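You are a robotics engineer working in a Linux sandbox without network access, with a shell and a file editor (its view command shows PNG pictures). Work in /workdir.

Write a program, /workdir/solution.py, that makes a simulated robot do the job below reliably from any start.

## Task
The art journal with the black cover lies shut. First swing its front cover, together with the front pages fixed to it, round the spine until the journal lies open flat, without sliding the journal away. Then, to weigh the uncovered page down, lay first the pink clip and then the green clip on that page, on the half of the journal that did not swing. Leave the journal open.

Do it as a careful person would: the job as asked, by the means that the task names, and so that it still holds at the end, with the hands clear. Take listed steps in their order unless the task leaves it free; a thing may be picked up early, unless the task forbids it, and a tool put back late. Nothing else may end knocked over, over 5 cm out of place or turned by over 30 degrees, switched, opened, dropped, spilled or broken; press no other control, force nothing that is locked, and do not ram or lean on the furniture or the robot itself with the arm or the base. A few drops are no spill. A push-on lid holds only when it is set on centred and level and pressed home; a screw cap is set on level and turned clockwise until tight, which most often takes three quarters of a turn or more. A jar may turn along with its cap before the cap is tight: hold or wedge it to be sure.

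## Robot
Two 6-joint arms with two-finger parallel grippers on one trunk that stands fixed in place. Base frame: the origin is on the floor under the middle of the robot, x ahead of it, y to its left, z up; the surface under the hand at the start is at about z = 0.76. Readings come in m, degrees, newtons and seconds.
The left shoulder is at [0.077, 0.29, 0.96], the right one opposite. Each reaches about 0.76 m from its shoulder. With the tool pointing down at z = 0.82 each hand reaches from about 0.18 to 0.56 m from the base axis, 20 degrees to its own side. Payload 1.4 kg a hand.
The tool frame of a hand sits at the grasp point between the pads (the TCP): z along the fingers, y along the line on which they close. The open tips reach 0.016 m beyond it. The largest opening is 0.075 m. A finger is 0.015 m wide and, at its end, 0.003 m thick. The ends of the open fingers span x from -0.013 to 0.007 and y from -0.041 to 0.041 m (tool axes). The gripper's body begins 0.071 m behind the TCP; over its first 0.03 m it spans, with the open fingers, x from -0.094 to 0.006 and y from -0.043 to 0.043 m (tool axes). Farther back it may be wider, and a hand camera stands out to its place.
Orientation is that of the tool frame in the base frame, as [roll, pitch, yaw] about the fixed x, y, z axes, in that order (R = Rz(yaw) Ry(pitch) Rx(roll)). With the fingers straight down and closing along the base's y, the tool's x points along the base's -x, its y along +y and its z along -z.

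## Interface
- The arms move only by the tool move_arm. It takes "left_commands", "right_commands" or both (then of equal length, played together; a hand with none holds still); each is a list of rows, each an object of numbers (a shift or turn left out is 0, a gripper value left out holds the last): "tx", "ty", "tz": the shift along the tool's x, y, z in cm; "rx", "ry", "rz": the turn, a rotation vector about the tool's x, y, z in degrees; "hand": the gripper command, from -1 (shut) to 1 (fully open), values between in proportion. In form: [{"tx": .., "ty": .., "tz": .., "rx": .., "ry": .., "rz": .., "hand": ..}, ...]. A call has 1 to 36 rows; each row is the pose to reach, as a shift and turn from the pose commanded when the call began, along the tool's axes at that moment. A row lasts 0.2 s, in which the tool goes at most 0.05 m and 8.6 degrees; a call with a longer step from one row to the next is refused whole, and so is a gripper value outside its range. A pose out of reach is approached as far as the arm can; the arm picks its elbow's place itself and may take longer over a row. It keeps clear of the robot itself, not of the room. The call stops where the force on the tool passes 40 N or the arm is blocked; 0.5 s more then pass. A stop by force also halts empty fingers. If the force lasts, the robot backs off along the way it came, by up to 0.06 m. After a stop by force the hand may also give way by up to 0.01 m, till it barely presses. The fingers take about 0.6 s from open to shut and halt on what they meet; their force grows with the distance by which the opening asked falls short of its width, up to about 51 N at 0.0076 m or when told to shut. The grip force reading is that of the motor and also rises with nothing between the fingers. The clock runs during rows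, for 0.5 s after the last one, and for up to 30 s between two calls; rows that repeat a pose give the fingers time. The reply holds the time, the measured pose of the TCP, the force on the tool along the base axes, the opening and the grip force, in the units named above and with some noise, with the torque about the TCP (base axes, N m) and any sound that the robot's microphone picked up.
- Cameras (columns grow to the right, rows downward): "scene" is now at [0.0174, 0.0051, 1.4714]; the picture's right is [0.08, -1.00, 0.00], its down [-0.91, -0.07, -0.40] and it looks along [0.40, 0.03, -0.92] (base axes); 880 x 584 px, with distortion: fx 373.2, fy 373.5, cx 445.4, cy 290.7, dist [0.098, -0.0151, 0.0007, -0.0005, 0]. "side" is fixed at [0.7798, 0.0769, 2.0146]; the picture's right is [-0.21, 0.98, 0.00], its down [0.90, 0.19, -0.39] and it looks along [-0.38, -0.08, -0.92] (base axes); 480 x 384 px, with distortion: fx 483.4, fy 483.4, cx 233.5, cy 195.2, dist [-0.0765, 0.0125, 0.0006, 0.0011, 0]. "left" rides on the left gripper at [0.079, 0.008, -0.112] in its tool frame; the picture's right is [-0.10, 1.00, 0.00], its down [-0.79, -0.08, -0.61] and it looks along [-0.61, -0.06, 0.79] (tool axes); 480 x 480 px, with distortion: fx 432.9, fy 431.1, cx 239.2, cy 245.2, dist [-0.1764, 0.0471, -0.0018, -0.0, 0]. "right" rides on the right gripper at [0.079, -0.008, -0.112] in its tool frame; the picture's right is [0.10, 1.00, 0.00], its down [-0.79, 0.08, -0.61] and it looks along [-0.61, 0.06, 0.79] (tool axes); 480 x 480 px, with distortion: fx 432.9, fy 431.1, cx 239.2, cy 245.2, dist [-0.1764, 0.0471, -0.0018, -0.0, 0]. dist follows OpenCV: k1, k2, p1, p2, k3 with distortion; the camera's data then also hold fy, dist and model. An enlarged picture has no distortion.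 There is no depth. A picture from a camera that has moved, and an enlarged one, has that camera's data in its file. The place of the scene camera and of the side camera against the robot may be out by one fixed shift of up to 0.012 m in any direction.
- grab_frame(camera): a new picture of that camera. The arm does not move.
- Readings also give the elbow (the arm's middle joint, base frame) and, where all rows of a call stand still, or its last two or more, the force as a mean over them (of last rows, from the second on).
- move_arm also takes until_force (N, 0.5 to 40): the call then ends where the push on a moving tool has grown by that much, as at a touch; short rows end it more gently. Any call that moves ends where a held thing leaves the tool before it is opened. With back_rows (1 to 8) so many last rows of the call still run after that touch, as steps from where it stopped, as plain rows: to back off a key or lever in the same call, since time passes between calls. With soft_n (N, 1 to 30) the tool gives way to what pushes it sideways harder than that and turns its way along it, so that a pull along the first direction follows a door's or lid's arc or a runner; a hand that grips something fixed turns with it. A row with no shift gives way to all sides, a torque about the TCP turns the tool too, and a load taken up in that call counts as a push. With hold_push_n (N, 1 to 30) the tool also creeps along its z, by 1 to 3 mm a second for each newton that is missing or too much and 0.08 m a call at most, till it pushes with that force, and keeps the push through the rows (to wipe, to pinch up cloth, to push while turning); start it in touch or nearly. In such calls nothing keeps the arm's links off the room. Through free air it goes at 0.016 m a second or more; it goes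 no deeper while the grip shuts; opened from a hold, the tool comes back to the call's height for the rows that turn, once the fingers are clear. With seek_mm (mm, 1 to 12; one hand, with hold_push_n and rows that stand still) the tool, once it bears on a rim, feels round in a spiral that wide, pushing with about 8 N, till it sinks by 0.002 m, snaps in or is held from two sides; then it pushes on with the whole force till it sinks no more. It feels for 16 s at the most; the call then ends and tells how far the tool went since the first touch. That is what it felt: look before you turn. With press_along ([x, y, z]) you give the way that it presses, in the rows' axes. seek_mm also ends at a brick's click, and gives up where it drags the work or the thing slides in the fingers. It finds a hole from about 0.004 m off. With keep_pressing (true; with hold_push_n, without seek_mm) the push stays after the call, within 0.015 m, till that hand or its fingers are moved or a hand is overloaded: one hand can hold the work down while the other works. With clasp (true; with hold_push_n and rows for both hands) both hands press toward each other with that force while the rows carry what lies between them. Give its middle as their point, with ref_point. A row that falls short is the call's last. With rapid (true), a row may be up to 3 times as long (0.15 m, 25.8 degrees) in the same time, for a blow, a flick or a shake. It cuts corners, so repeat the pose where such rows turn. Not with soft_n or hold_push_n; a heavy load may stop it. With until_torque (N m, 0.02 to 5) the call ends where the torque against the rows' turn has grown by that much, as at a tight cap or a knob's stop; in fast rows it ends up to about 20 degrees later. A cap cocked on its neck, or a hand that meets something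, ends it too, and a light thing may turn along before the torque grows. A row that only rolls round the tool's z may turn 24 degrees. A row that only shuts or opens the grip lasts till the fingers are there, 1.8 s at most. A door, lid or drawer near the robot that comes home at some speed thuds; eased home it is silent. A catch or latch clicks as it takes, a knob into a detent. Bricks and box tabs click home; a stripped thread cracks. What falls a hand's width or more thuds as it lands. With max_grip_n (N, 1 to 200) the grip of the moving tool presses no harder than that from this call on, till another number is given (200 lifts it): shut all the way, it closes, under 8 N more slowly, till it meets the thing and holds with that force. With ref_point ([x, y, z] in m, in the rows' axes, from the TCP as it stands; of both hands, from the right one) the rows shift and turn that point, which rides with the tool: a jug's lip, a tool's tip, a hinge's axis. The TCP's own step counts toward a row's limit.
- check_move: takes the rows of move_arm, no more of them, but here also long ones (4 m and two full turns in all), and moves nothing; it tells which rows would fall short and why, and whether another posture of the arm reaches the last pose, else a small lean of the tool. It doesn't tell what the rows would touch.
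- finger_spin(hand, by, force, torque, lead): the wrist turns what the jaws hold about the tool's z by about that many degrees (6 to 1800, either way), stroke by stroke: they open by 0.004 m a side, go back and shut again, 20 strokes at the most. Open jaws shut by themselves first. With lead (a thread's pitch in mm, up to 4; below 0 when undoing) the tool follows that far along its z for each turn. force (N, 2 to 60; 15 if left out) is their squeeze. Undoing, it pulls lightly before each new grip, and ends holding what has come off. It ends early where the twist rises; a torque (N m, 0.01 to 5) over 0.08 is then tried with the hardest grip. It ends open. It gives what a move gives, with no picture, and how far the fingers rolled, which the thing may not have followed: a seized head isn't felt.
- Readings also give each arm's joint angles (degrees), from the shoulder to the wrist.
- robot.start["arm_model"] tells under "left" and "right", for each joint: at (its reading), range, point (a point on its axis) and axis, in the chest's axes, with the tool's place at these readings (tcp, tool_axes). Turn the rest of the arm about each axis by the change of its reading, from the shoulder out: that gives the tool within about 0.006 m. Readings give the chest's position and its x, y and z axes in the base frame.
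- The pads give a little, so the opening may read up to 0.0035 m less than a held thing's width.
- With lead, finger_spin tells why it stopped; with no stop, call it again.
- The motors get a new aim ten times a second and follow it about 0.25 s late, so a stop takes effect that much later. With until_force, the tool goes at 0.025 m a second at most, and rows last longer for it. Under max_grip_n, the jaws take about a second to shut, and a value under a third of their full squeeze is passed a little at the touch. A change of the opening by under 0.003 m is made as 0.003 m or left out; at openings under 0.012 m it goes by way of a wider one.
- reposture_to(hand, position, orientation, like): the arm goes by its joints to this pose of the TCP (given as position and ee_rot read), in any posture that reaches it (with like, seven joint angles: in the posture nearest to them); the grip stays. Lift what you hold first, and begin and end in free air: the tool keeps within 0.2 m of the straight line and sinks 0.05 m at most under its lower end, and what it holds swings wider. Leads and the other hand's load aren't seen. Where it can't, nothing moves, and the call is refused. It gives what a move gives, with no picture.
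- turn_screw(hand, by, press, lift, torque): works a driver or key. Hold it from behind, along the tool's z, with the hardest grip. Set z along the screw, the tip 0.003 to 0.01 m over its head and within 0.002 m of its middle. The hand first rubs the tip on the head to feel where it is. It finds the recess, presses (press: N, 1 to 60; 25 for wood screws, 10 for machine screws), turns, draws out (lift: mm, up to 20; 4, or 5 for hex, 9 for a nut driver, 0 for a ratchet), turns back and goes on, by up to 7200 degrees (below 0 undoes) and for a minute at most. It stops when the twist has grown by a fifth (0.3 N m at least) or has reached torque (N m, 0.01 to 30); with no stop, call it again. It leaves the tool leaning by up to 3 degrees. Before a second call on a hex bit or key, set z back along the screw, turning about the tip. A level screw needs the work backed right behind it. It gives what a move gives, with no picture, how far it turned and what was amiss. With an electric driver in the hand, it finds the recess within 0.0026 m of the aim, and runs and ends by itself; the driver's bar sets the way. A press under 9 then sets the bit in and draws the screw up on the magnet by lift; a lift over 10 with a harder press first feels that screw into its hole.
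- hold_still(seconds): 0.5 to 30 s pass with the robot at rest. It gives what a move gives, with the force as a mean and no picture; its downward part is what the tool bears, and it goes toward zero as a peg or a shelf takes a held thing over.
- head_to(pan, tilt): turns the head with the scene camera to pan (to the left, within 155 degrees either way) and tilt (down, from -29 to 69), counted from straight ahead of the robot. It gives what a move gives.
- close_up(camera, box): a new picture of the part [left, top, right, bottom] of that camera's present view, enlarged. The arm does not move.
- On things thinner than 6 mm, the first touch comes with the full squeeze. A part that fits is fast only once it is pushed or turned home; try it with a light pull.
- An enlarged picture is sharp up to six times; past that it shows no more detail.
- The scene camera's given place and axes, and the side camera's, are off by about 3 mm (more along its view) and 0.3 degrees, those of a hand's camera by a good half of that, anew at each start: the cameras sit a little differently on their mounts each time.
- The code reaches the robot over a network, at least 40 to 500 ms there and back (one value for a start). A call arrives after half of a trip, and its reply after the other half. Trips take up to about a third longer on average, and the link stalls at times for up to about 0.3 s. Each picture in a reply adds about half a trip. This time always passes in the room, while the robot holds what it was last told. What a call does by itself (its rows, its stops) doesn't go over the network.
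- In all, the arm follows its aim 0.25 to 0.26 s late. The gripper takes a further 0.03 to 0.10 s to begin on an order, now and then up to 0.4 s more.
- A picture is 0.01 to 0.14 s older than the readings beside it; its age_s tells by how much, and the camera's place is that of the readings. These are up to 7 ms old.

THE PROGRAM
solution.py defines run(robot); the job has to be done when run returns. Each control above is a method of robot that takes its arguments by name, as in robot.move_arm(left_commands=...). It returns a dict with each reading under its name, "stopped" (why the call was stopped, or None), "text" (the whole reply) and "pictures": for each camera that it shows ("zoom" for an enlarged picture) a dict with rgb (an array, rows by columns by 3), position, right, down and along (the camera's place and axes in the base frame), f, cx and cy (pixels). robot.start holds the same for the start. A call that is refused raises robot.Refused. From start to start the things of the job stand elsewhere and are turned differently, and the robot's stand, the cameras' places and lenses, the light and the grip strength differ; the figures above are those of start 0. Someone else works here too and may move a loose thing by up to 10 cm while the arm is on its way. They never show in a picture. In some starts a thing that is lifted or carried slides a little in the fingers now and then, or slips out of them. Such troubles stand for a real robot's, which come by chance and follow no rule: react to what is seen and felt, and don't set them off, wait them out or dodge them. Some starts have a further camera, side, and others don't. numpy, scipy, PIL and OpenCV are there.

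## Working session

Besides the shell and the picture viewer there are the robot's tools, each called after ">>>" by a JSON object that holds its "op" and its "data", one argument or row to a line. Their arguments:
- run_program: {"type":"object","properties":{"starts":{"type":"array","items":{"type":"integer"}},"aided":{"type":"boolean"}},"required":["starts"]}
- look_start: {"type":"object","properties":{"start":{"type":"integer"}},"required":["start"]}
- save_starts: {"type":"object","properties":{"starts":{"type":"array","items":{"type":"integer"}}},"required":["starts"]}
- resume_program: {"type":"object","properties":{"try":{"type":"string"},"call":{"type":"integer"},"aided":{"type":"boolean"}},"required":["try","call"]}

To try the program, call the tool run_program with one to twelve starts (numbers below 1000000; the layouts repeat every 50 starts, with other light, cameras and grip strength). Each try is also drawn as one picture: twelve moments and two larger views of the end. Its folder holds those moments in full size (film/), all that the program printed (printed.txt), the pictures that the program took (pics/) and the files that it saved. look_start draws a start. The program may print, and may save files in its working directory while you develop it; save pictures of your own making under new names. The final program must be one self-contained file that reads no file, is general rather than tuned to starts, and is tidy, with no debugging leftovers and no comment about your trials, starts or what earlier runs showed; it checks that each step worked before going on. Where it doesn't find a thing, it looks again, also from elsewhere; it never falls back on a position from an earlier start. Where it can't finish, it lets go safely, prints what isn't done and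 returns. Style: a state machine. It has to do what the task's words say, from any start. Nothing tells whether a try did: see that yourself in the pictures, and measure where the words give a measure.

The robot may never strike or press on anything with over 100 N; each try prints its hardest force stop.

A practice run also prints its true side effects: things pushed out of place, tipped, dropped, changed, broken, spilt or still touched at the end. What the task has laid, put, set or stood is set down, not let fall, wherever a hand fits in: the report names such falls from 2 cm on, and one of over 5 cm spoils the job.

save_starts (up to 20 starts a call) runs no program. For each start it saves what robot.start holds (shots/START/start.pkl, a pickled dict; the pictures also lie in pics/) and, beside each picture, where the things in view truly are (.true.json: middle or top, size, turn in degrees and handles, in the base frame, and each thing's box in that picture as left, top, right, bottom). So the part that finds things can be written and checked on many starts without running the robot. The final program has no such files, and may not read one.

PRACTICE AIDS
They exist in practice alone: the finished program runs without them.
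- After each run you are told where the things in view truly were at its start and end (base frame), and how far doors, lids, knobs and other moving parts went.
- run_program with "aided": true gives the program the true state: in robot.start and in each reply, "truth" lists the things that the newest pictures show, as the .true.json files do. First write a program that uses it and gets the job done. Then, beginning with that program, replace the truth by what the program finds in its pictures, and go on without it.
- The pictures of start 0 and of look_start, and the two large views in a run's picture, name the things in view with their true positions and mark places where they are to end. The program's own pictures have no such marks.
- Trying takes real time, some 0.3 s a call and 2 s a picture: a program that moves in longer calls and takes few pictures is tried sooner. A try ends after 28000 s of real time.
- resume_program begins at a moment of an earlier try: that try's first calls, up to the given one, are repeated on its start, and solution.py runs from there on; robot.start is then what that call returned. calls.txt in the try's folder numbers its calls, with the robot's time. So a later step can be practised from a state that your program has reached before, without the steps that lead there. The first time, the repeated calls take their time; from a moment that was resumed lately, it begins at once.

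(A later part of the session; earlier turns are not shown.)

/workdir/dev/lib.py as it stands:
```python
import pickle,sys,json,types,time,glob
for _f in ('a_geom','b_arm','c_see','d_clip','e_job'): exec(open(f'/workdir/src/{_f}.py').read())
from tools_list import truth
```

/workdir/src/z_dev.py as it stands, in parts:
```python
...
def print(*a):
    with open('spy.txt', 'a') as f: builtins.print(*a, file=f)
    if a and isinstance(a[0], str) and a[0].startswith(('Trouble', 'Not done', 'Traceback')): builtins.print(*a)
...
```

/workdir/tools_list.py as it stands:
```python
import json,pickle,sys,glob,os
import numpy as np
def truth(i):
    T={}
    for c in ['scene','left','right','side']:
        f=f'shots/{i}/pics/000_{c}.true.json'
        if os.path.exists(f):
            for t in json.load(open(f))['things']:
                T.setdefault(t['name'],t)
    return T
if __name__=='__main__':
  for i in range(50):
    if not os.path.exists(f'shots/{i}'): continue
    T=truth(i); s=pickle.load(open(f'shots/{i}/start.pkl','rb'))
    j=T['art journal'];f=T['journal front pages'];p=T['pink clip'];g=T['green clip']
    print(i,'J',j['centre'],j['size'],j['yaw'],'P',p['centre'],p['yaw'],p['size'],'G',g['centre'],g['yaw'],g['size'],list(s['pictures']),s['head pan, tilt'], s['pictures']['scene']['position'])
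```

```bash
cd /workdir; sed -n 520,560p src/e_job.py; cat src/c_see.py src/d_clip.py
```

```text
    def lower_cover(self):
        """Let the cover down again if it still rests on the hook."""
        way, hand = self.way, self.way.hooking
        x, _, z = self.near_journal.inverse()(hand.pose(way.tip))
        angle = tab_angle(hand.look(), self.near_journal)
        if angle is not None and angle > 4 and np.hypot(x, z) < TAB_END:
            hand.follow([way.hook(self.near_journal, lower) for lower in np.linspace(angle, 0, 8)], 0.008)
        return self.back_off

    def put_down(self):
        """Lower whatever the right hand still holds straight down."""
        right = self.right
        if right.opening > 0 or right.width < 0.004:
            return self.back_off
        floor = HINGE_Z if on_page(self.journal, right.pose.p, -0.03) else DESK_Z
        right.retreat(UP * min(0.0, floor + TIP_GAP - tip_height(right.pose)))
        return self.let_go

    def back_off(self):
        """Draw both hands back and up, to start afresh."""
        for hand in (self.right, self.left):
            if hand.pose.p[2] < DESK_Z + 0.16:
                hand.withdraw(0.05)
                hand.retreat(UP * 0.05)
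        return self.survey


def run(robot):
    Job(robot).run()

# ---------------------------------------------------------------- pictures

class Camera:
    def __init__(self, picture):
        axes = np.column_stack([picture["right"], picture["down"], picture["along"]])
        self.pose = Pose(picture["position"], Rotation.from_matrix(axes).as_matrix())
        self.matrix = np.array([[picture["f"], 0, picture["cx"]],
                                [0, picture.get("fy", picture["f"]), picture["cy"]], [0, 0, 1.0]])
        self.distortion = np.array(picture.get("dist", np.zeros(5)), float)
        self.rgb = cv2.GaussianBlur(np.asarray(picture["rgb"], np.float32), (0, 0), 0.8)
        self.size = np.array(self.rgb.shape[1::-1])
        self.hidden = np.zeros(self.rgb.shape[:2], np.uint8)

    def project(self, points):
        local = (np.reshape(points, (-1, 3)) - self.pose.p) @ self.pose.R
        x, y = np.clip(local[:, :2] / np.maximum(local[:, 2:], 1e-3), -2, 2).T
        k1, k2, p1, p2, k3 = self.distortion
        r2 = x * x + y * y
        bend = 1 + r2 * (k1 + r2 * (k2 + r2 * k3))
        bent = np.column_stack([x * bend + 2 * p1 * x * y + p2 * (r2 + 2 * x * x),
                                y * bend + 2 * p2 * x * y + p1 * (r2 + 2 * y * y)])
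        return bent * np.diag(self.matrix)[:2] + self.matrix[:2, 2]

    def rays(self, pixels):
        flat = cv2.undistortPoints(np.reshape(pixels, (-1, 1, 2)).astype(float), self.matrix, self.distortion)
        return np.column_stack([flat[:, 0], np.ones(len(flat))]) @ self.pose.R.T

    def at_height(self, pixels, z):
        rays = self.rays(pixels)
        return self.pose.p + rays * ((z - self.pose.p[2]) / np.minimum(rays[:, 2:], -1e-3))

    def pixel_size(self, point):
        """The width that a pixel covers at this point's distance."""
        return (point - self.pose.p) @ self.pose.R[:, 2] / self.matrix[0, 0]

    def shows(self, pixels):
        inside = ((pixels > 2) & (pixels < self.size - 3)).all(-1)
        return inside & (sample(self.hidden, pixels) == 0)

    def teal(self):
        return (self.rgb[..., 1:].min(2) - self.rgb[..., 0]) / (self.rgb.mean(2) + 15)


def sample(image, pixels):
    grid = np.reshape(pixels, (1, -1, 2)).astype(np.float32)
    values = cv2.remap(image, grid, None, cv2.INTER_LINEAR, borderMode=cv2.BORDER_REPLICATE)
    return values.reshape(np.shape(pixels)[:-1] + image.shape[2:])


def blobs(mask, least):
    """The pixels (column, row) of each connected patch of a mask."""
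    count, labels, stats, _ = cv2.connectedComponentsWithStats(mask.astype(np.uint8))
    return [np.argwhere(labels == n)[:, ::-1] for n in range(1, count) if stats[n, cv2.CC_STAT_AREA] >= least]


def climb(score, step):
    """The three numbers near zero that give the highest score, and that score."""
    result = minimize(lambda change: -score(change), np.zeros(3), method="Nelder-Mead",
                      options={"initial_simplex": step * np.eye(4, 3), "xatol": 0.15, "fatol": 0.002})
    return result.x, -result.fun


def tab_spots(camera):
    """The middle pixels of the teal patches that might be the tab."""
    return [patch.mean(0) for patch in blobs(camera.teal() > 0.12, 15)]


# ---------------------------------------------------------------- the journal

class Outline:
    """Points on the edges of the front cover and its tab, in the cover's frame."""

    def __init__(self):
        (spine, fore), half, top = COVER_X, HALF_LENGTH, COVER_TOP
        edges = [((spine, 0.008 - half, top), (spine, half - 0.008, top), (-1, 0, 0), 20),
                 ((fore, 0.016 - half, top), (fore, half - 0.016, top), (1, 0, 0), 20),
                 ((spine + 0.008, -half, top), (fore - 0.016, -half, top), (0, -1, 0), 14),
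                 ((spine + 0.012, half, top), (fore - 0.03, half, top), (0, 1, 0), 10),
                 ((TAB_END, TAB_Y[0] + 0.002, TAB_Z), (TAB_END, TAB_Y[1] - 0.002, TAB_Z), (1, 0, 0), 6),
                 ((TAB_END - 0.013, TAB_Y[0], TAB_Z), (TAB_END - 0.002, TAB_Y[0], TAB_Z), (0, -1, 0), 5),
                 ((TAB_END - 0.013, TAB_Y[1], TAB_Z), (TAB_END - 0.002, TAB_Y[1], TAB_Z), (0, 1, 0), 5)]
        counts = [edge[3] for edge in edges]
        self.points = np.vstack([np.linspace(a, b, count) for a, b, _, count in edges])
        self.outward = np.repeat([edge[2] for edge in edges], counts, axis=0).astype(float)
        self.edge = np.repeat(np.arange(len(edges)), counts)
        self.on_tab = self.edge >= 4

    def find_edges(self, camera, teal, pose, reach):
        """Scan outward across each edge; gives point numbers, found pixels and the edges' normals."""
        pixels = camera.project(pose(self.points))
        along = camera.project(pose(self.points + 1e-3 * np.cross(UP, self.outward))) - pixels
        along /= np.linalg.norm(along, axis=1, keepdims=True) + 1e-9
        normals = along[:, ::-1] * [1, -1]
        scales = (normals * (camera.project(pose(self.points + 1e-3 * self.outward)) - pixels)).sum(1) * 1e3
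        normals *= np.sign(scales)[:, None]
        numbers, found = [], []
        for n, on_tab in enumerate(self.on_tab):
            span = np.clip(abs(scales[n]) * (min(reach, 0.006) if on_tab else reach), 4, 80) + 3
            line = pixels[n] + np.arange(-span, span, 0.5)[:, None] * normals[n]
            shown = camera.shows(line)
            if shown.sum() < 10:
                continue
            band = line[:, None] + np.arange(-2, 3)[:, None] * along[n]
            colours, first = sample(camera.rgb, band).mean(1), int(np.argmax(shown))
            if on_tab:
                tint = sample(teal, band).mean(1)
                first = int(np.argmax(tint[:len(tint) // 2]))
                beyond = (tint < tint[first] / 2) & (tint[first] > 0.1)
            else:
                cover = colours[first:first + 6].mean(0)
                grey = np.ptp(cover) < 0.35 * cover.mean()
                beyond = grey & (np.linalg.norm(colours - cover, axis=1) > 0.3 * cover.mean() + 4)
            if not beyond[first:].any():
                continue
            slope = np.linalg.norm(np.gradient(colours, axis=0), axis=1)
            near = max(0, first + int(np.argmax(beyond[first:])) - 3)
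            peak = near + int(np.argmax(slope[near:near + 7]))
            if 3 <= peak < len(line) - 3 and shown[peak - 3:peak + 3].all():
                weights = slope[peak - 2:peak + 3] - slope[peak - 2:peak + 3].min() + 1e-6
                numbers.append(n)
                found.append(weights @ line[peak - 2:peak + 3] / weights.sum())
        return np.array(numbers, int), np.reshape(found, (-1, 2)), normals[numbers]

    def fit(self, camera, guess, doubt, reach, spine=True):
        """The cover's pose near a guess, or None. doubt: how far it may shift, tip (rad) and turn (rad).

        The tab and the fore edge have to be seen, and with spine the edge along the hinge as well.
        """
        teal, change = camera.teal(), np.zeros(6)
        stiffness = 0.5 / np.array([doubt[0]] * 3 + [doubt[1]] * 2 + [doubt[2]])

        def changed(change):
            return Pose.placing(TAB_MIDDLE, guess(TAB_MIDDLE) + change[:3], turn(change[3:]) @ guess.R)

        def misses(change):
            across = ((camera.project(changed(change)(self.points[numbers])) - found) * normals).sum(1)
            return np.r_[across, change * stiffness]

        for reach in (reach, 0.6 * reach, min(0.6 * reach, 0.006), 0.003, 0.002):
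            numbers, found, normals = self.find_edges(camera, teal, changed(change), reach)
            if len(numbers) < 15:
                return None
            result = least_squares(misses, change, loss="soft_l1" if reach > 0.01 else "cauchy",
                                   f_scale=max(0.7, 150 * reach), x_scale=[1e-3] * 3 + [1e-2] * 3)
            change = result.x
        good = np.bincount(self.edge[numbers[np.abs(result.fun[:-6]) < 1.2]], minlength=7)
        if (spine and good[0] < 5) or good[1] < 5 or good[4:].sum() < 6 or good.sum() < 0.7 * len(numbers):
            return None
        return changed(change)


OUTLINE = Outline()


def guess_journal(camera):
    """Poses of a shut journal, best first: a dark, even, grey rectangle next to a teal tab."""
    grid = np.array([(x, y, COVER_TOP) for x in np.linspace(0.01, 0.128, 8) for y in np.linspace(-0.1, 0.1, 11)])
    rim = (OUTLINE.points + 0.006 * OUTLINE.outward)[~OUTLINE.on_tab]
    guesses = []
    for spot in tab_spots(camera):
        tab = camera.at_height(spot, HINGE_Z + TAB_Z)[0]
        options = []
        for heading in range(0, 360, 3):
            pose = Pose.placing(TAB_MIDDLE, tab, turn_about(UP, heading))
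            inside = sample(camera.rgb, camera.project(pose(grid)))
            cover = np.median(inside, axis=0)
            scale = cover.mean() + 10
            uneven = np.minimum(np.linalg.norm(inside - cover, axis=1) / scale, 1).mean()
            around = sample(camera.rgb, camera.project(pose(rim))) - cover
            contrast = np.minimum(np.linalg.norm(around, axis=1) / scale, 0.8).mean()
            options.append((contrast - 2 * uneven - np.ptp(cover) / scale, pose))
        guesses.append(max(options, key=lambda option: option[0]))
    return [pose for score, pose in sorted(guesses, key=lambda guess: -guess[0]) if score > -0.3]


def sight_journal(camera, expected, doubt, reach, spine=True):
    """The shut journal's pose in a hand's picture, starting from the tab nearest to its expected place."""
    tab = expected(TAB_MIDDLE)
    pixel = camera.project(tab)[0]
    for spot in sorted(tab_spots(camera), key=lambda spot: np.linalg.norm(spot - pixel))[:2]:
        swing = turn(np.cross(unit(tab - camera.pose.p), unit(camera.rays(spot)[0])))
        swung = Pose.placing(camera.pose.p, camera.pose.p, swing) @ expected
        for guess in (swung, expected.shifted(swung(TAB_MIDDLE) - tab)):
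            pose = OUTLINE.fit(camera, guess, doubt, reach, spine)
            if pose is not None:
                return pose
    return None


def tab_angle(camera, journal):
    """How far the cover has swung, going by its tab, or None if the tab is not on its arc."""
    angles = np.arange(-5, 100)
    arc = np.array([cover_pose(journal, angle)(TAB_MIDDLE) for angle in angles])
    found = []
    for spot in tab_spots(camera):
        misses = np.linalg.norm(np.cross(arc - camera.pose.p, unit(camera.rays(spot)[0])), axis=1)
        found.append((misses.min(), angles[misses.argmin()]))
    miss, angle = min(found, default=(np.inf, None))
    return angle if miss < 0.015 else None


def spread_rim(margin):
    """Points on the four sides of the open journal, this far outside its pages."""
    x, y, along = PAGE_WIDTH + margin, HALF_LENGTH + margin, np.linspace(-0.88, 0.88, 20)
    sides = [np.column_stack([np.full(20, sign * x), along * HALF_LENGTH]) for sign in (1, -1)]
    sides += [np.column_stack([along * PAGE_WIDTH, np.full(20, sign * y)]) for sign in (1, -1)]
    flat = np.vstack(sides)
    return np.column_stack([flat, np.minimum(flat[:, 0], 0) * np.sin(np.radians(FLAT_OPEN - 180))])


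def find_open_journal(camera):
    """The pose of a journal that lies open flat (a light rectangle with the tab beyond it), or None."""
    paper = cv2.morphologyEx(camera.rgb.min(2), cv2.MORPH_CLOSE, np.ones((5, 5)))
    open_tab = turn_about([0, -1, 0], FLAT_OPEN) @ TAB_MIDDLE
    wide, narrow = ((spread_rim(-margin), spread_rim(margin)) for margin in (0.008, 0.004))

    def contrast(pose, rims):
        inside, outside = (sample(paper, camera.project(pose(rim))) for rim in rims)
        return np.clip((inside - outside) / (np.median(inside) + 10), -0.4, 0.4)

    def moved(pose, change):
        return pose @ Pose([change[0] / 1000, change[1] / 1000, 0], turn_about(UP, change[2] / 2))

    for spot in tab_spots(camera):
        tab = camera.at_height(spot, HINGE_Z + open_tab[2])[0]
        guesses = (Pose.placing(open_tab, tab, turn_about(UP, heading)) for heading in range(0, 360, 2))
        guess = max(guesses, key=lambda pose: contrast(pose, wide).mean())
        if contrast(guess, wide).mean() < 0.15:
            continue
        pose = moved(guess, climb(lambda change: contrast(moved(guess, change), narrow).mean(), 3.0)[0])
        sides = np.median(contrast(pose, narrow).reshape(4, -1), axis=1)
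        if sides.min() > 0.08 and np.linalg.norm(pose(open_tab) - tab) < 0.012:
            return pose
    return None


def journal_points(journal, is_open):
    """Points on the top of the journal, for keeping the fingers off it."""
    half = np.array([(x, y, 0) for x in np.linspace(0, 0.138, 24) for y in np.linspace(-0.11, 0.11, 37)])
    parts = [half, half * [-1, 1, 1]] if is_open else [half + UP * COVER_TOP, OUTLINE.points[OUTLINE.on_tab]]
    return journal(np.vstack(parts))


def on_page(journal, points, margin=0.0):
    """Whether all of the points are over the unswung half, at least this far from its edges."""
    x, y, _ = journal.inverse()(np.reshape(points, (-1, 3))).T
    return bool(np.all((x > margin) & (x < PAGE_WIDTH - margin) & (np.abs(y) < HALF_LENGTH - margin)))


# ---------------------------------------------------------------- the clips

class Clip:
    """A clip lying on its lower plate or on its side. Its frame: origin beneath its middle, x to its mouth."""
    THICKNESS = 0.003
    STATIONS = np.array([-31.5, -29.5, -24, -16, -5, 6, 20, 26.5, 30.5, 32.5]) / 1000
    HALF_WIDTHS = np.array([2, 5.5, 8.3, 8.2, 6, 6.7, 10, 9, 6, 1.5]) / 1000
    ON_ITS_SIDE = Pose.placing([0, 0, 0.009], [0, 0, 0.01], turn_about([1, 0, 0], 90) @ turn_about([0, 1, 0], -11))

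    def __init__(self, pose, on_its_side=False):
        self.pose, self.on_its_side = pose, on_its_side
        rim = np.column_stack([self.STATIONS, self.HALF_WIDTHS, np.zeros(10)])
        plate = np.vstack([rim, rim[::-1] * [1, -1, 1]])
        jaw = Pose([0.001, 0, 0.0175], turn_about([0, 1, 0], 22))(plate)
        post = np.array([(-0.009, 0, 0), (-0.003, 0, 0), (-0.003, 0, 0.018), (-0.009, 0, 0.02)])
        faces = [plate + UP * 0.001, jaw, post + [0, 0.003, 0], post - [0, 0.003, 0]]
        self.faces = [self.ON_ITS_SIDE(face) for face in faces] if on_its_side else faces

    @property
    def points(self):
        return self.pose(np.vstack(self.faces))

    def draw(self, camera, pose, corner, shape):
        """The clip's silhouette at a pose, in the part of the picture that begins at a corner."""
        picture = np.zeros(shape, np.uint8)
        pixels = np.round((camera.project(pose(np.vstack(self.faces))) - corner) * 16).astype(np.int32)
        stroke = max(1, round(self.THICKNESS / camera.pixel_size(pose.p) - 1))
        for outline in np.split(pixels, np.cumsum([len(face) for face in self.faces[:-1]])):
            cv2.fillPoly(picture, [outline], 1, shift=4)
            cv2.polylines(picture, [outline], True, 1, stroke, shift=4)
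        return picture > 0

    def fit(self, camera, patch):
        """Slide and turn the clip until it covers a patch of pixels; gives their overlap (0 to 1)."""
        border = int(0.03 / camera.pixel_size(self.pose.p))
        low, high = np.maximum(patch.min(0) - border, 0), np.minimum(patch.max(0) + border, camera.size)
        visible = camera.hidden[low[1]:high[1], low[0]:high[0]] == 0
        wanted = np.zeros_like(visible)
        wanted[patch[:, 1] - low[1], patch[:, 0] - low[0]] = True

        def moved(change):
            return self.pose @ Pose([change[0] / 1000, change[1] / 1000, 0], turn_about(UP, 2 * change[2]))

        def overlap(change):
            drawn = self.draw(camera, moved(change), low, visible.shape) & visible
            return np.count_nonzero(drawn & wanted) / np.count_nonzero(drawn | wanted)

        for step in (5.0, 1.5):
            change, score = climb(overlap, step)
            self.pose = moved(change)
        return score


def clip_tint(camera, colour):
    red, green, blue = np.moveaxis(camera.rgb, 2, 0)
    if colour == "pink":
        tint = np.minimum(red - green, 3 * (blue - green)) / 2.5
    else:
        tint = green - np.maximum(red, blue)
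    return tint / (camera.rgb.mean(2) + 15)


def find_clip(camera, colour, journal):
    """The clip of this colour in a picture, or None."""
    tint = clip_tint(camera, colour) * (camera.hidden == 0)
    coloured = cv2.morphologyEx((tint > CLIP_TINTS[colour]).astype(np.uint8), cv2.MORPH_CLOSE, np.ones((5, 5)))
    found = []
    for patch in blobs(coloured & (camera.hidden == 0), 60):
        ground = camera.at_height(patch[::len(patch) // 400 + 1], DESK_Z + 0.012)
        floor = HINGE_Z if on_page(journal, ground.mean(0)) else DESK_Z
        ground = camera.at_height(patch[::len(patch) // 400 + 1], floor + 0.012)
        middle = np.r_[ground.mean(0)[:2], floor]
        within = all(low < value < high for value, (low, high) in zip(middle, WORK_AREA))
        area = len(patch) * camera.pixel_size(middle) ** 2
        if not within or not 3e-4 < area < 3e-3 or np.percentile(tint[patch[:, 1], patch[:, 0]], 85) < 0.22:
            continue
        axis = heading_of(np.linalg.eigh(np.cov(ground[:, :2].T))[1][:, 1])
        for on_its_side in (False, True):
            for heading in (axis, axis + 180):
                clip = Clip(Pose(middle, turn_about(UP, heading)), on_its_side)
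                found.append((clip.fit(camera, patch) - 0.03 * on_its_side, clip))
    score, clip = max(found, key=lambda entry: entry[0], default=(0, None))
    return clip if score > 0.6 else None
```

```bash
cd /workdir; cat src/z_dev.py; cat dev/sum.py; ls runs/026_start36 runs/026_start36/film; sed -n 1,200p runs/026_start36/spy.txt | cut -c1-220 | tail -70
```

```text
import pickle, traceback, re, builtins
def print(*a):
    with open('spy.txt', 'a') as f: builtins.print(*a, file=f)
    if a and isinstance(a[0], str) and a[0].startswith(('Trouble', 'Not done', 'Traceback')): builtins.print(*a)
class Spy:
    def __init__(s, robot):
        s.r = robot; s.start = robot.start; s.Refused = robot.Refused; s.log = [('start', {}, robot.start)]; s.n = 0; s.old = {}; s.T = {}; s.t = 0
    def changed(s, name, v):
        o = s.old.get(name)
        if o is None: return True
        if 'clip' in name: return np.linalg.norm(np.subtract(o[0], v[0])) > 0.004 or abs(o[1] - v[1]) > 6 or abs(o[2] - v[2]) > 4
        if 'front' in name: return abs(o[0] - v[0]) > 2 or np.linalg.norm(np.subtract(o[1], v[1])) > 0.002
        return o != v
    def __getattr__(s, name):
        def call(**kw):
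            r = getattr(s.r, name)(**kw); s.n += 1
            s.log.append((name, kw, r)); s.t = r.get('time', s.t)
            if r.get('stopped'): print('  #', s.n, 'STOP', r['stopped'])
            for l in r['text'].split('\n'):
                if not re.match(r'(left|right|time|chest|head|taken|[\d.]+ times|$)', l): print('  #', s.n, 'TEXT', l[:200])
            if 'truth' in r:
                for t in r.get('truth', []):
                    s.T[t['name']] = t
                    if t['name'] in ('journal front pages', 'written journal page', 'blank journal page'): v = (t['now'], t['pivot']) if 'front' in t['name'] else round(t['now'])
                    elif t['name'] in ('pink clip', 'green clip'): v = (t['centre'], t['yaw'], t['tilt'])
                    else: continue
                    if v == 0 and t['name'] not in s.old: continue
                    if s.changed(t['name'], v) and (r.get('pictures') or 'journal' in t['name'] or r.get('stopped')): print('  #', s.n, t['name'].split()[0], v); s.old[t['name']] = v
            return r
        return call
def mm(v): return np.round(np.asarray(v) * 1000, 1)
def run(robot):
    spy = Spy(robot)
    def wrap(name):
        f = getattr(Job, name)
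        def g(self, *a):
            print(f'[{spy.n} t{spy.t:.0f}] {name}')
            r = f(self, *a)
            if name == 'calibrate':
                for h in (self.left, self.right): print('  cal', np.degrees(h.errors[:6]).round(1), mm(h.errors[6:]))
            if name == 'plan_opening': print('  way', self.way and (self.way.alone, self.way.end, self.way.skew, self.way.slant), self.colour)
            if name == 'plan_move': print('  move', self.colour, self.lean, mm(self.journal.inverse()(self.spot)))
            if name in ('hook', 'lift', 'slide_along'): print('  tip', mm(self.near_journal.inverse()(self.way.hooking.pose(self.way.tip))), 'tabshift', mm(self.journal.inverse()(self.near_journal(TAB_MIDDLE)) - TAB_MIDDLE), self.angle)
            if name == 'lift' and PEEK: self.left.look()
            if name == 'pick':
                c = self.clips[self.colour]; t = spy.T.get(self.colour + ' clip')
                print('  width', self.right.width, 'tip in clip', mm(c.pose.inverse()(self.right.pose([TIP_X + 0.003, 0, TIP_Z]))), 'side', c.on_its_side, 'err', t and mm(c.pose.p - t['centre'])[:2])
                if PEEK: self.right.look()
            return r
        g.__name__ = name
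        setattr(Job, name, g)
    for name in 'survey calibrate plan_opening hook lift take_over slide_along lay_open plan_move pick carry free_fork lower_cover put_down back_off search'.split(): wrap(name)
    st = Job.sight_tab
    def sight_tab(self, *a):
        st(self, *a)
        print('  sight', spy.n, mm(self.journal.inverse()(self.near_journal(TAB_MIDDLE)) - TAB_MIDDLE), np.degrees(rotvec_of(self.journal.R.T @ self.near_journal.R)).round(1), self.way.hooking.joints.round(), np.degrees(self.way.hooking.errors[:6]).round(1))
    Job.sight_tab = sight_tab
    lg = Job.let_go
    def let_go(self):
        print('  release: width', self.right.width, 'tip z', mm(self.right.pose([TIP_X + 0.003, 0, TIP_Z])[2] - HINGE_Z))
        if PEEK: self.right.look()
        return lg(self)
    Job.let_go = let_go
    Job.MOST_SURVEYS = 8
    try: Job(spy).run()
    except Exception: print(traceback.format_exc())
    pickle.dump(spy.log, open('log.pkl', 'wb'))
PEEK = True
exec(open('/workdir/dev/lib.py').read())
import re
for f in sorted(glob.glob(f'runs/{sys.argv[1]}*/log.pkl')):
    log=pickle.load(open(f,'rb')); T={}; first={}
    for name,kw,rep in log:
        for t in rep.get('truth',[]) or []:
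            T[t['name']]=t; first.setdefault(t['name'],t)
    J=Pose(T['journal front pages']['pivot'],turn_about(UP,T['art journal']['yaw']))
    spy=open(f.replace('log.pkl','spy.txt')).read()
    rel=re.findall(r'tip z (\S+)',spy); tips=re.findall(r'tip in clip \[([^\]]*)\]',spy)
    print(f[5:-8],'slide',np.round(np.linalg.norm(np.subtract(T['art journal']['centre'],first['art journal']['centre']))*1000),[((J.inverse()(T[n+' clip']['centre'])*1000).round().astype(int).tolist(),T[n+' clip']['tilt']) for n in CLIP_TINTS],'rel',rel,'tips',[' '.join(t.split()) for t in tips],'hook',re.findall(r'  tip \[([^\]]*)\]',spy)[:1],'Trouble',spy.count('Trouble'))
runs/026_start36:
calls.txt
film
film.png
log.pkl
pics
printed.txt
solution.py
spy.txt

runs/026_start36/film:
00_0s.png
01_6s.png
02_20s.png
03_39s.png
04_53s.png
05_65s.png
06_78s.png
07_92s.png
08_104s.png
09_129s.png
10_144s.png
11_154s.png
[0 t0] survey
  # 1 journal (-0.0, [0.559, 0.051, 0.772])
  # 4 pink ([0.342, -0.135, 0.768], 159.0, 0)
  # 4 green ([0.411, 0.015, 0.768], -123.0, 0)
[6 t6] calibrate
  cal [-1.3 -0.  -0.4  1.6 -1.1  0.3] [6.9 4.6 1.3]
  cal [-0.6  0.7 -0.1  3.9 -0.9  1.4] [20.7  9.6  2.3]
[18 t27] plan_opening
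  way None green
[18 t27] plan_move
  move green 15 [ 125.8 -202.9  -18.2]
[18 t27] pick
  width 0.017 tip in clip [ 4.9 -1.1  1. ] side False err [ 7.2 14.4]
[26 t39] carry
  release: width 0.017 tip z -7.4
  # 31 green ([0.503, -0.183, 0.774], -165.0, 5)
[33 t50] survey
  # 35 green ([0.505, -0.184, 0.771], -165.0, 0)
[36 t53] plan_opening
  way (True, 1, -70, 31) green
[36 t53] hook
  sight 38 [-2.5 -5.7 -0.7] [-0.   0.5  0.3] [ 7. 55. 66. 17. 47. 46.] [-0.6  0.7 -0.1  3.9 -0.9  1.4]
  sight 39 [-1.4 -2.7 -0.7] [-0.1  0.3  0.3] [ 7. 55. 66. 17. 47. 46.] [-0.5  0.6 -0.8  4.6 -0.7  1.5]
  sight 42 [-1.3 -0.3 -1.8] [0.2 0.2 0.4] [ 9. 73. 46. 18. 48. 48.] [-0.5  0.6 -0.8  4.6 -0.7  1.5]
  tip [147.1  -7.   -7.9] tabshift [-1.3 -0.3 -1.8] None
[46 t65] lift
  # 47 journal (3.6, [0.559, 0.051, 0.772])
  # 48 TEXT heard: thud
  # 48 journal (10.2, [0.561, 0.05, 0.772])
  # 49 journal (20.3, [0.562, 0.049, 0.772])
  # 51 journal (27.2, [0.562, 0.05, 0.772])
  # 52 journal (39.4, [0.562, 0.05, 0.772])
  # 53 journal (47.4, [0.562, 0.05, 0.772])
  # 54 journal (57.8, [0.562, 0.05, 0.772])
  # 55 journal (68.4, [0.562, 0.05, 0.772])
  tip [ 53.   -1.5 130.5] tabshift [-1.3 -0.3 -1.8] 68
[57 t78] slide_along
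  # 58 journal (72.4, [0.562, 0.05, 0.772])
  # 59 journal (82.0, [0.562, 0.051, 0.772])
  # 60 journal (98.0, [0.561, 0.051, 0.772])
  tip [ 34.6 -82.   85.2] tabshift [-1.3 -0.3 -1.8] 97
[63 t85] lay_open
  # 64 journal (168.1, [0.562, 0.051, 0.772])
  # 65 journal (171.8, [0.562, 0.051, 0.772])
  # 66 journal (180.6, [0.562, 0.051, 0.772])
[67 t98] survey
[69 t104] plan_move
  move pink 24 [ 98.5 -58.    0. ]
[69 t104] pick
  width 0.017 tip in clip [ 1.3 -1.9  4.1] side False err [14.4  7.9]
[77 t115] carry
  release: width 0.017 tip z 7.8
  # 82 pink ([0.59, -0.065, 0.784], -156.0, 2)
[84 t125] survey
[86 t129] plan_move
  move green 21 [ 34. -46.   0.]
[86 t129] pick
  width 0.017 tip in clip [-1.9 -0.2  4.1] side False err [14.8 13.6]
[94 t140] carry
  release: width 0.017 tip z 11.5
  # 99 green ([0.551, -0.015, 0.791], -150.0, 0)
[101 t150] survey
  # 103 green ([0.55, -0.014, 0.781], -149.0, 2)
The journal is open, both clips are on it.
```

View /workdir/runs/026_start36/film.png

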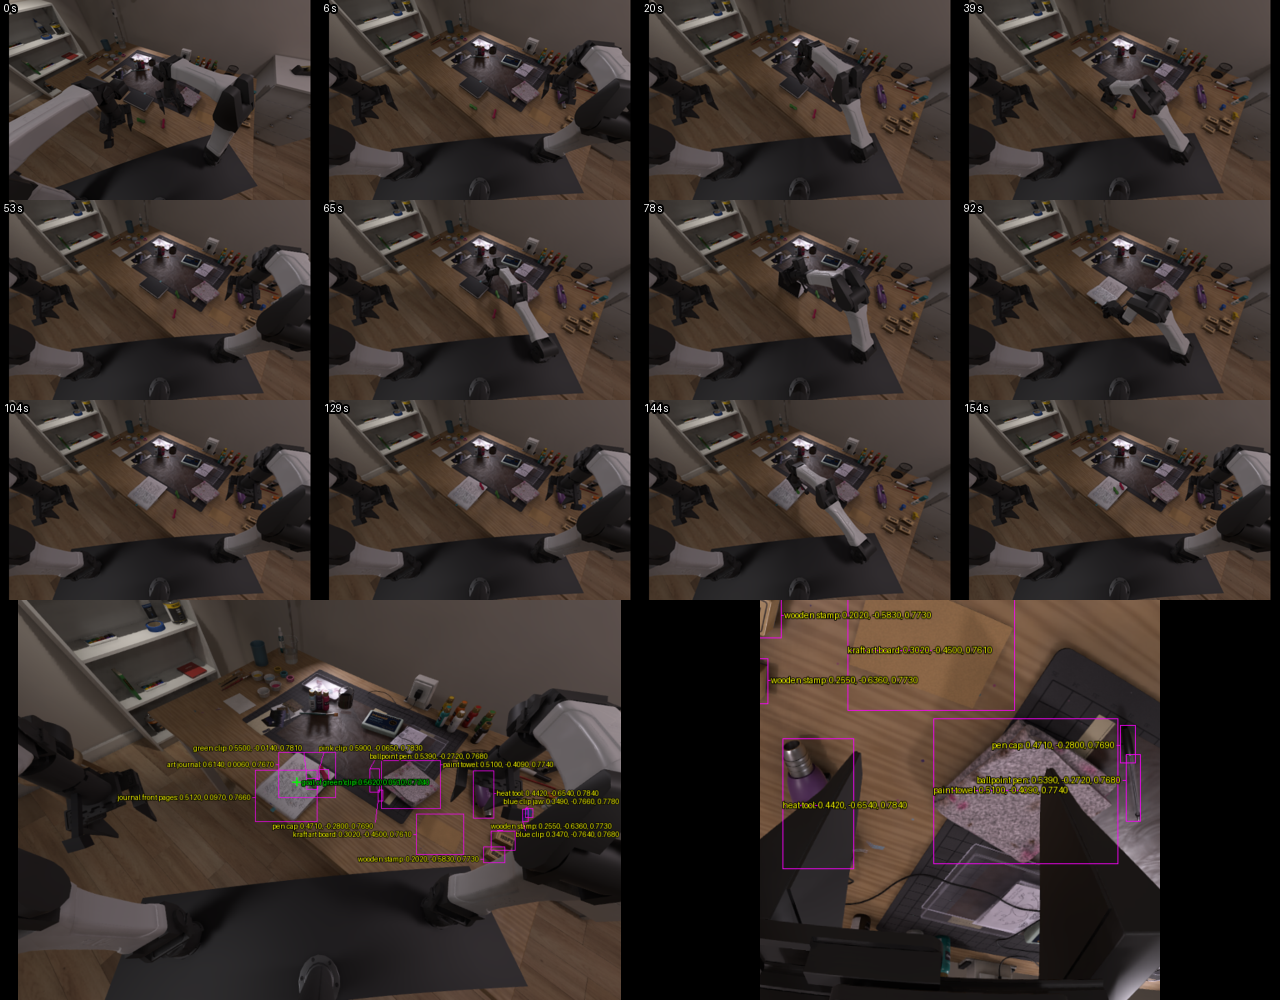

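```bash
cd /workdir; cat dev/show.py; tail -22 runs/026_start86/spy.txt; ls runs/026_start36/pics | tail -20; sed -n 90,104p runs/026_start36/calls.txt | cut -c1-200; cat runs/026_start36/printed.txt
```

```text
import pickle,sys,numpy as np,cv2
from PIL import Image
size=int(sys.argv[2]); cols=int(sys.argv[1]); ims=[]
for spec in sys.argv[3:]:
    run,ns=spec.split(':')
    log=pickle.load(open(f'/workdir/runs/{run}/log.pkl','rb'))
    for n in ns.split(','):
        rng=range(int(n.split('-')[0]),int(n.split('-')[-1])+1)
        for k in rng:
            if k>=len(log) or log[k][0] not in('grab_frame','close_up'): continue
            for nm,p in log[k][2]['pictures'].items():
                rgb=np.asarray(p['rgb']); s=size/max(rgb.shape[:2])
                c=np.zeros((size,size,3),'uint8'); r=cv2.resize(rgb,None,fx=s,fy=s,interpolation=cv2.INTER_AREA if s<1 else cv2.INTER_CUBIC)[:size,:size]
                c[:r.shape[0],:r.shape[1]]=((r/255.)**0.7*255).astype('uint8')
                cv2.putText(c,f'{run} {k} {nm}',(5,15),0,0.5,(255,255,0)); ims.append(c)
while len(ims)%cols: ims.append(ims[0]*0)
Image.fromarray(np.vstack([np.hstack(ims[i:i+cols]) for i in range(0,len(ims),cols)])).save('/workdir/v/m.png')
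  # 64 journal (168.7, [0.559, 0.051, 0.772])
  # 65 journal (172.7, [0.559, 0.052, 0.772])
  # 66 journal (180.6, [0.559, 0.052, 0.772])
[67 t111] survey
[69 t117] plan_move
  move pink 24 [ 98.5 -58.    0. ]
[69 t117] pick
  width 0.0172 tip in clip [-1.3 -2.7  4. ] side False err [16.1 -1.5]
[77 t128] carry
  release: width 0.0172 tip z 5.9
  # 82 pink ([0.585, -0.057, 0.783], -156.0, 2)
[84 t141] survey
[86 t144] plan_move
  move green 21 [ 34. -46.   0.]
[86 t144] pick
  width 0.017 tip in clip [-1.6  1.2  5.8] side False err [16.3  3.1]
[94 t156] carry
  release: width 0.017 tip z 12.0
  # 99 green ([0.548, -0.006, 0.789], -150.0, 3)
[101 t168] survey
  # 103 green ([0.548, -0.007, 0.781], -150.0, 1)
The journal is open, both clips are on it.
087_right.json
087_right.png
089_right.json
089_right.png
094_right.json
094_right.png
100_right.json
100_right.png
105_zoom.json
105_zoom.png
107_right.json
107_right.png
109_right.json
109_right.png
114_right.json
114_right.png
120_right.json
120_right.png
125_zoom.json
125_zoom.png
90 134.3 s grab_frame
91 135.7 s move_arm
92 137.0 s move_arm
93 139.8 s move_arm
94 139.9 s grab_frame
95 141.5 s move_arm
96 144.3 s move_arm
97 145.5 s move_arm
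98 146.5 s move_arm
99 146.6 s grab_frame
100 148.0 s move_arm
101 150.0 s move_arm
102 154.2 s move_arm
103 154.3 s close_up
```

```bash
cd /workdir; python dev/show.py 3 430 026_start36:94,99,103 026_start86:94,99,103; cat dev/lib.py; cat > /tmp/q.py <<'E'
exec(open('/workdir/dev/lib.py').read())
for run in ('026_start36','026_start86'):
    log=pickle.load(open(f'runs/{run}/log.pkl','rb'))
    for k in list(range(77,84))+list(range(92,102)):
        n,kw,r=log[k]
        if n=='move_arm':
            print(k,len(kw['right_commands']),np.round(r['right_position'],4),r['right_ee_rot'],r['right_wrist_force'],r['right_width'],r['right_joint angles'], {a:round(b,2) for a,b in kw['right_commands'][-1].items()})
E
python /tmp/q.py
```

```text
import pickle,sys,json,types,time,glob
for _f in ('a_geom','b_arm','c_see','d_clip','e_job'): exec(open(f'/workdir/src/{_f}.py').read())
from tools_list import truth
78 4 [ 0.3419 -0.128   0.8259] [177.1, 26.8, 159.4] [-1.2, -0.7, -2.3] 0.017 [35.7, 12.9, 0.0, 128.2, 20.7, 110.3, 52.4] {'tx': -2.14, 'ty': 0.39, 'tz': -4.01, 'rx': -0.4, 'ry': -0.16, 'rz': 0.01, 'hand': -1.0}
79 15 [ 0.5975 -0.0503  0.835 ] [-178.3, 28.9, -152.8] [-12.5, -7.0, -1.2] 0.017 [25.3, 66.8, 0.0, 36.3, 47.9, 90.8, -1.7] {'tx': -18.04, 'ty': 15.34, 'tz': 10.72, 'rx': -16.97, 'ry': -0.04, 'rz': -42.21, 'hand': -1.0}
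80 3 [ 0.5925 -0.0509  0.8046] [-178.4, 27.1, -152.8] [12.2, 5.7, 1.2] 0.017 [25.4, 68.7, 0.0, 39.0, 45.2, 90.8, -1.6] {'tx': 0.99, 'ty': 0.05, 'tz': 1.7, 'rx': -0.0, 'ry': 0.1, 'rz': -0.0, 'hand': -1.0}
81 2 [ 0.594  -0.0514  0.8056] [-178.5, 28.6, -153.1] [3.6, 1.1, -0.2] 0.017 [25.2, 66.3, 0.0, 43.9, 41.1, 90.7, -1.5] {'tx': -0.75, 'ty': -0.04, 'tz': -0.36, 'rx': -0.53, 'ry': -2.34, 'rz': 0.38, 'hand': -1.0}
83 3 [ 0.5939 -0.0516  0.8057] [-178.6, 28.6, -153.1] [-0.1, -0.6, -0.5] 0.043 [25.2, 66.2, 0.0, 44.1, 41.0, 90.6, -1.5] {'tx': 0.0, 'ty': 0.0, 'tz': 0.0, 'rx': 0.0, 'ry': -0.0, 'rz': -0.0, 'hand': 0.15}
92 4 [ 0.5095 -0.179   0.7865] [-178.7, 25.3, -163.1] [-4.8, -1.1, 1.8] 0.044 [15.4, 40.5, 0.0, 96.5, 17.6, 90.7, -1.3] {'tx': 0.36, 'ty': 0.15, 'tz': 1.95, 'rx': 0.05, 'ry': -0.24, 'rz': 0.18, 'hand': 0.17}
93 3 [ 0.5133 -0.178   0.7872] [-178.3, 26.1, -163.2] [-4.0, -1.3, 1.6] 0.017 [15.6, 40.6, 0.0, 96.3, 16.9, 91.1, -1.1] {'tx': 0.0, 'ty': 0.0, 'tz': 0.0, 'rx': -0.0, 'ry': 0.0, 'rz': 0.0, 'hand': -1.0}
95 5 [ 0.5107 -0.1802  0.8239] [-178.3, 25.5, -163.5] [-0.2, -0.1, -2.5] 0.017 [15.4, 36.5, 0.0, 93.8, 24.2, 91.2, -0.9] {'tx': -2.42, 'ty': -0.36, 'tz': -4.36, 'rx': 0.39, 'ry': -0.97, 'rz': 0.25, 'hand': -1.0}
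96 11 [0.5547 0.0021 0.8323] [-178.5, 26.2, -147.0] [-12.1, -8.1, -1.4] 0.017 [31.7, 65.8, 0.0, 38.1, 49.9, 90.9, -1.1] {'tx': -7.25, 'ty': 16.31, 'tz': 4.13, 'rx': -7.44, 'ry': 1.39, 'rz': -14.83, 'hand': -1.0}
97 3 [ 0.5479 -0.0021  0.8012] [-178.6, 24.0, -147.0] [4.4, 1.4, 0.2] 0.017 [31.7, 66.9, 0.0, 42.5, 46.5, 90.9, -1.2] {'tx': 0.9, 'ty': 0.05, 'tz': 1.75, 'rx': -0.0, 'ry': 0.1, 'rz': -0.0, 'hand': -1.0}
98 2 [0.5563 0.0018 0.8086] [-178.7, 26.3, -147.0] [-12.0, -7.6, -0.4] 0.017 [31.6, 66.7, 0.0, 41.8, 45.2, 90.7, -1.2] {'tx': -0.43, 'ty': -0.2, 'tz': 0.38, 'rx': -0.52, 'ry': -1.35, 'rz': -0.08, 'hand': -1.0}
100 3 [0.5569 0.0018 0.8065] [-178.7, 26.3, -147.1] [3.2, 2.5, 0.5] 0.0431 [31.6, 66.9, 0.0, 42.0, 44.8, 90.7, -1.2] {'tx': 0.0, 'ty': 0.0, 'tz': 0.0, 'rx': 0.0, 'ry': 0.0, 'rz': -0.0, 'hand': 0.15}
101 7 [ 0.5296 -0.0161  0.8766] [-178.7, 25.8, -147.2] [11.4, 7.5, 1.4] 0.0431 [31.5, 53.2, 0.0, 52.0, 49.0, 90.7, -1.2] {'tx': -0.62, 'ty': -0.16, 'tz': -8.51, 'rx': 0.21, 'ry': -0.11, 'rz': 0.31, 'hand': 0.15}
78 5 [ 0.344  -0.1241  0.8248] [177.1, 26.9, 159.7] [-1.8, -2.4, -2.5] 0.0172 [36.1, 13.8, 0.0, 127.3, 20.7, 110.4, 52.4] {'tx': -2.25, 'ty': 0.38, 'tz': -4.15, 'rx': -0.65, 'ry': -0.26, 'rz': 0.22, 'hand': -1.0}
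79 14 [ 0.592  -0.0428  0.8318] [-178.3, 29.1, -153.2] [-13.9, -7.0, -0.3] 0.017 [26.2, 65.6, 0.0, 39.4, 45.8, 91.4, -0.5] {'tx': -17.4, 'ty': 15.26, 'tz': 10.54, 'rx': -16.51, 'ry': 0.21, 'rz': -41.83, 'hand': -1.0}
80 3 [ 0.5886 -0.0442  0.8094] [-178.3, 27.9, -153.2] [0.6, 0.8, 1.6] 0.017 [26.3, 66.7, 0.0, 42.2, 43.2, 91.4, -0.5] {'tx': 1.0, 'ty': 0.05, 'tz': 1.7, 'rx': -0.0, 'ry': 0.1, 'rz': -0.0, 'hand': -1.0}
81 3 [ 0.5912 -0.0445  0.8014] [-178.8, 28.5, -153.4] [8.8, 4.9, 2.6] 0.0172 [26.0, 67.0, 0.0, 43.6, 40.9, 90.9, -0.6] {'tx': 0.4, 'ty': -0.2, 'tz': 1.02, 'rx': -0.64, 'ry': -0.38, 'rz': 0.15, 'hand': -1.0}
83 3 [ 0.5911 -0.0448  0.801 ] [-178.9, 28.5, -153.4] [3.9, 2.2, 1.6] 0.0432 [25.9, 66.9, 0.0, 43.7, 40.9, 90.8, -0.6] {'tx': 0.0, 'ty': 0.0, 'tz': 0.0, 'rx': 0.0, 'ry': 0.0, 'rz': 0.0, 'hand': 0.15}
92 4 [ 0.5059 -0.1698  0.7863] [-178.7, 25.4, -162.5] [-3.5, -2.1, 2.1] 0.044 [16.7, 40.3, 0.0, 96.9, 17.4, 91.0, -0.7] {'tx': 0.36, 'ty': -0.12, 'tz': 1.87, 'rx': -0.45, 'ry': 0.42, 'rz': -0.31, 'hand': 0.17}
93 3 [ 0.5088 -0.1694  0.7866] [-178.4, 25.8, -162.3] [0.6, -0.3, 2.0] 0.017 [16.7, 40.6, 0.0, 96.5, 17.1, 91.2, -0.9] {'tx': 0.0, 'ty': 0.0, 'tz': 0.0, 'rx': 0.0, 'ry': 0.0, 'rz': 0.0, 'hand': -1.0}
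95 5 [ 0.5078 -0.1718  0.8265] [-178.1, 25.2, -162.4] [2.7, 1.4, -3.1] 0.0172 [16.6, 36.3, 0.0, 93.4, 25.0, 91.5, -0.9] {'tx': -2.6, 'ty': -0.25, 'tz': -4.55, 'rx': 0.68, 'ry': -1.21, 'rz': -0.09, 'hand': -1.0}
96 11 [0.5533 0.0121 0.831 ] [-178.7, 26.0, -147.1] [-11.4, -7.4, -0.7] 0.017 [32.7, 68.9, 0.0, 32.4, 52.8, 91.2, -0.2] {'tx': -7.92, 'ty': 16.2, 'tz': 4.36, 'rx': -6.91, 'ry': 1.15, 'rz': -13.52, 'hand': -1.0}
97 3 [0.5483 0.0084 0.8023] [-178.7, 24.3, -147.1] [12.8, 8.8, -1.1] 0.017 [32.6, 69.2, 0.0, 37.9, 48.6, 91.2, -0.2] {'tx': 0.28, 'ty': 0.03, 'tz': 1.02, 'rx': -0.0, 'ry': -0.85, 'rz': 0.02, 'hand': -1.0}
98 2 [0.5535 0.0122 0.8067] [-178.7, 25.9, -147.1] [-9.7, -6.7, -0.4] 0.017 [32.7, 69.0, 0.0, 37.6, 47.4, 91.2, -0.2] {'tx': 0.38, 'ty': 0.02, 'tz': 1.19, 'rx': 0.05, 'ry': -0.04, 'rz': -0.05, 'hand': -1.0}
100 3 [0.5538 0.0125 0.8063] [-178.6, 26.0, -147.0] [0.5, -0.3, 0.6] 0.043 [32.7, 69.2, 0.0, 37.5, 47.4, 91.3, -0.2] {'tx': 0.0, 'ty': 0.0, 'tz': 0.0, 'rx': 0.0, 'ry': 0.0, 'rz': 0.0, 'hand': 0.15}
101 7 [ 0.5272 -0.004   0.8772] [-178.6, 25.8, -147.0] [8.6, 4.6, 0.3] 0.043 [32.8, 54.9, 0.0, 48.7, 50.6, 91.3, -0.2] {'tx': -0.64, 'ty': -0.11, 'tz': -8.68, 'rx': -0.05, 'ry': -0.23, 'rz': -0.02, 'hand': 0.15}
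```

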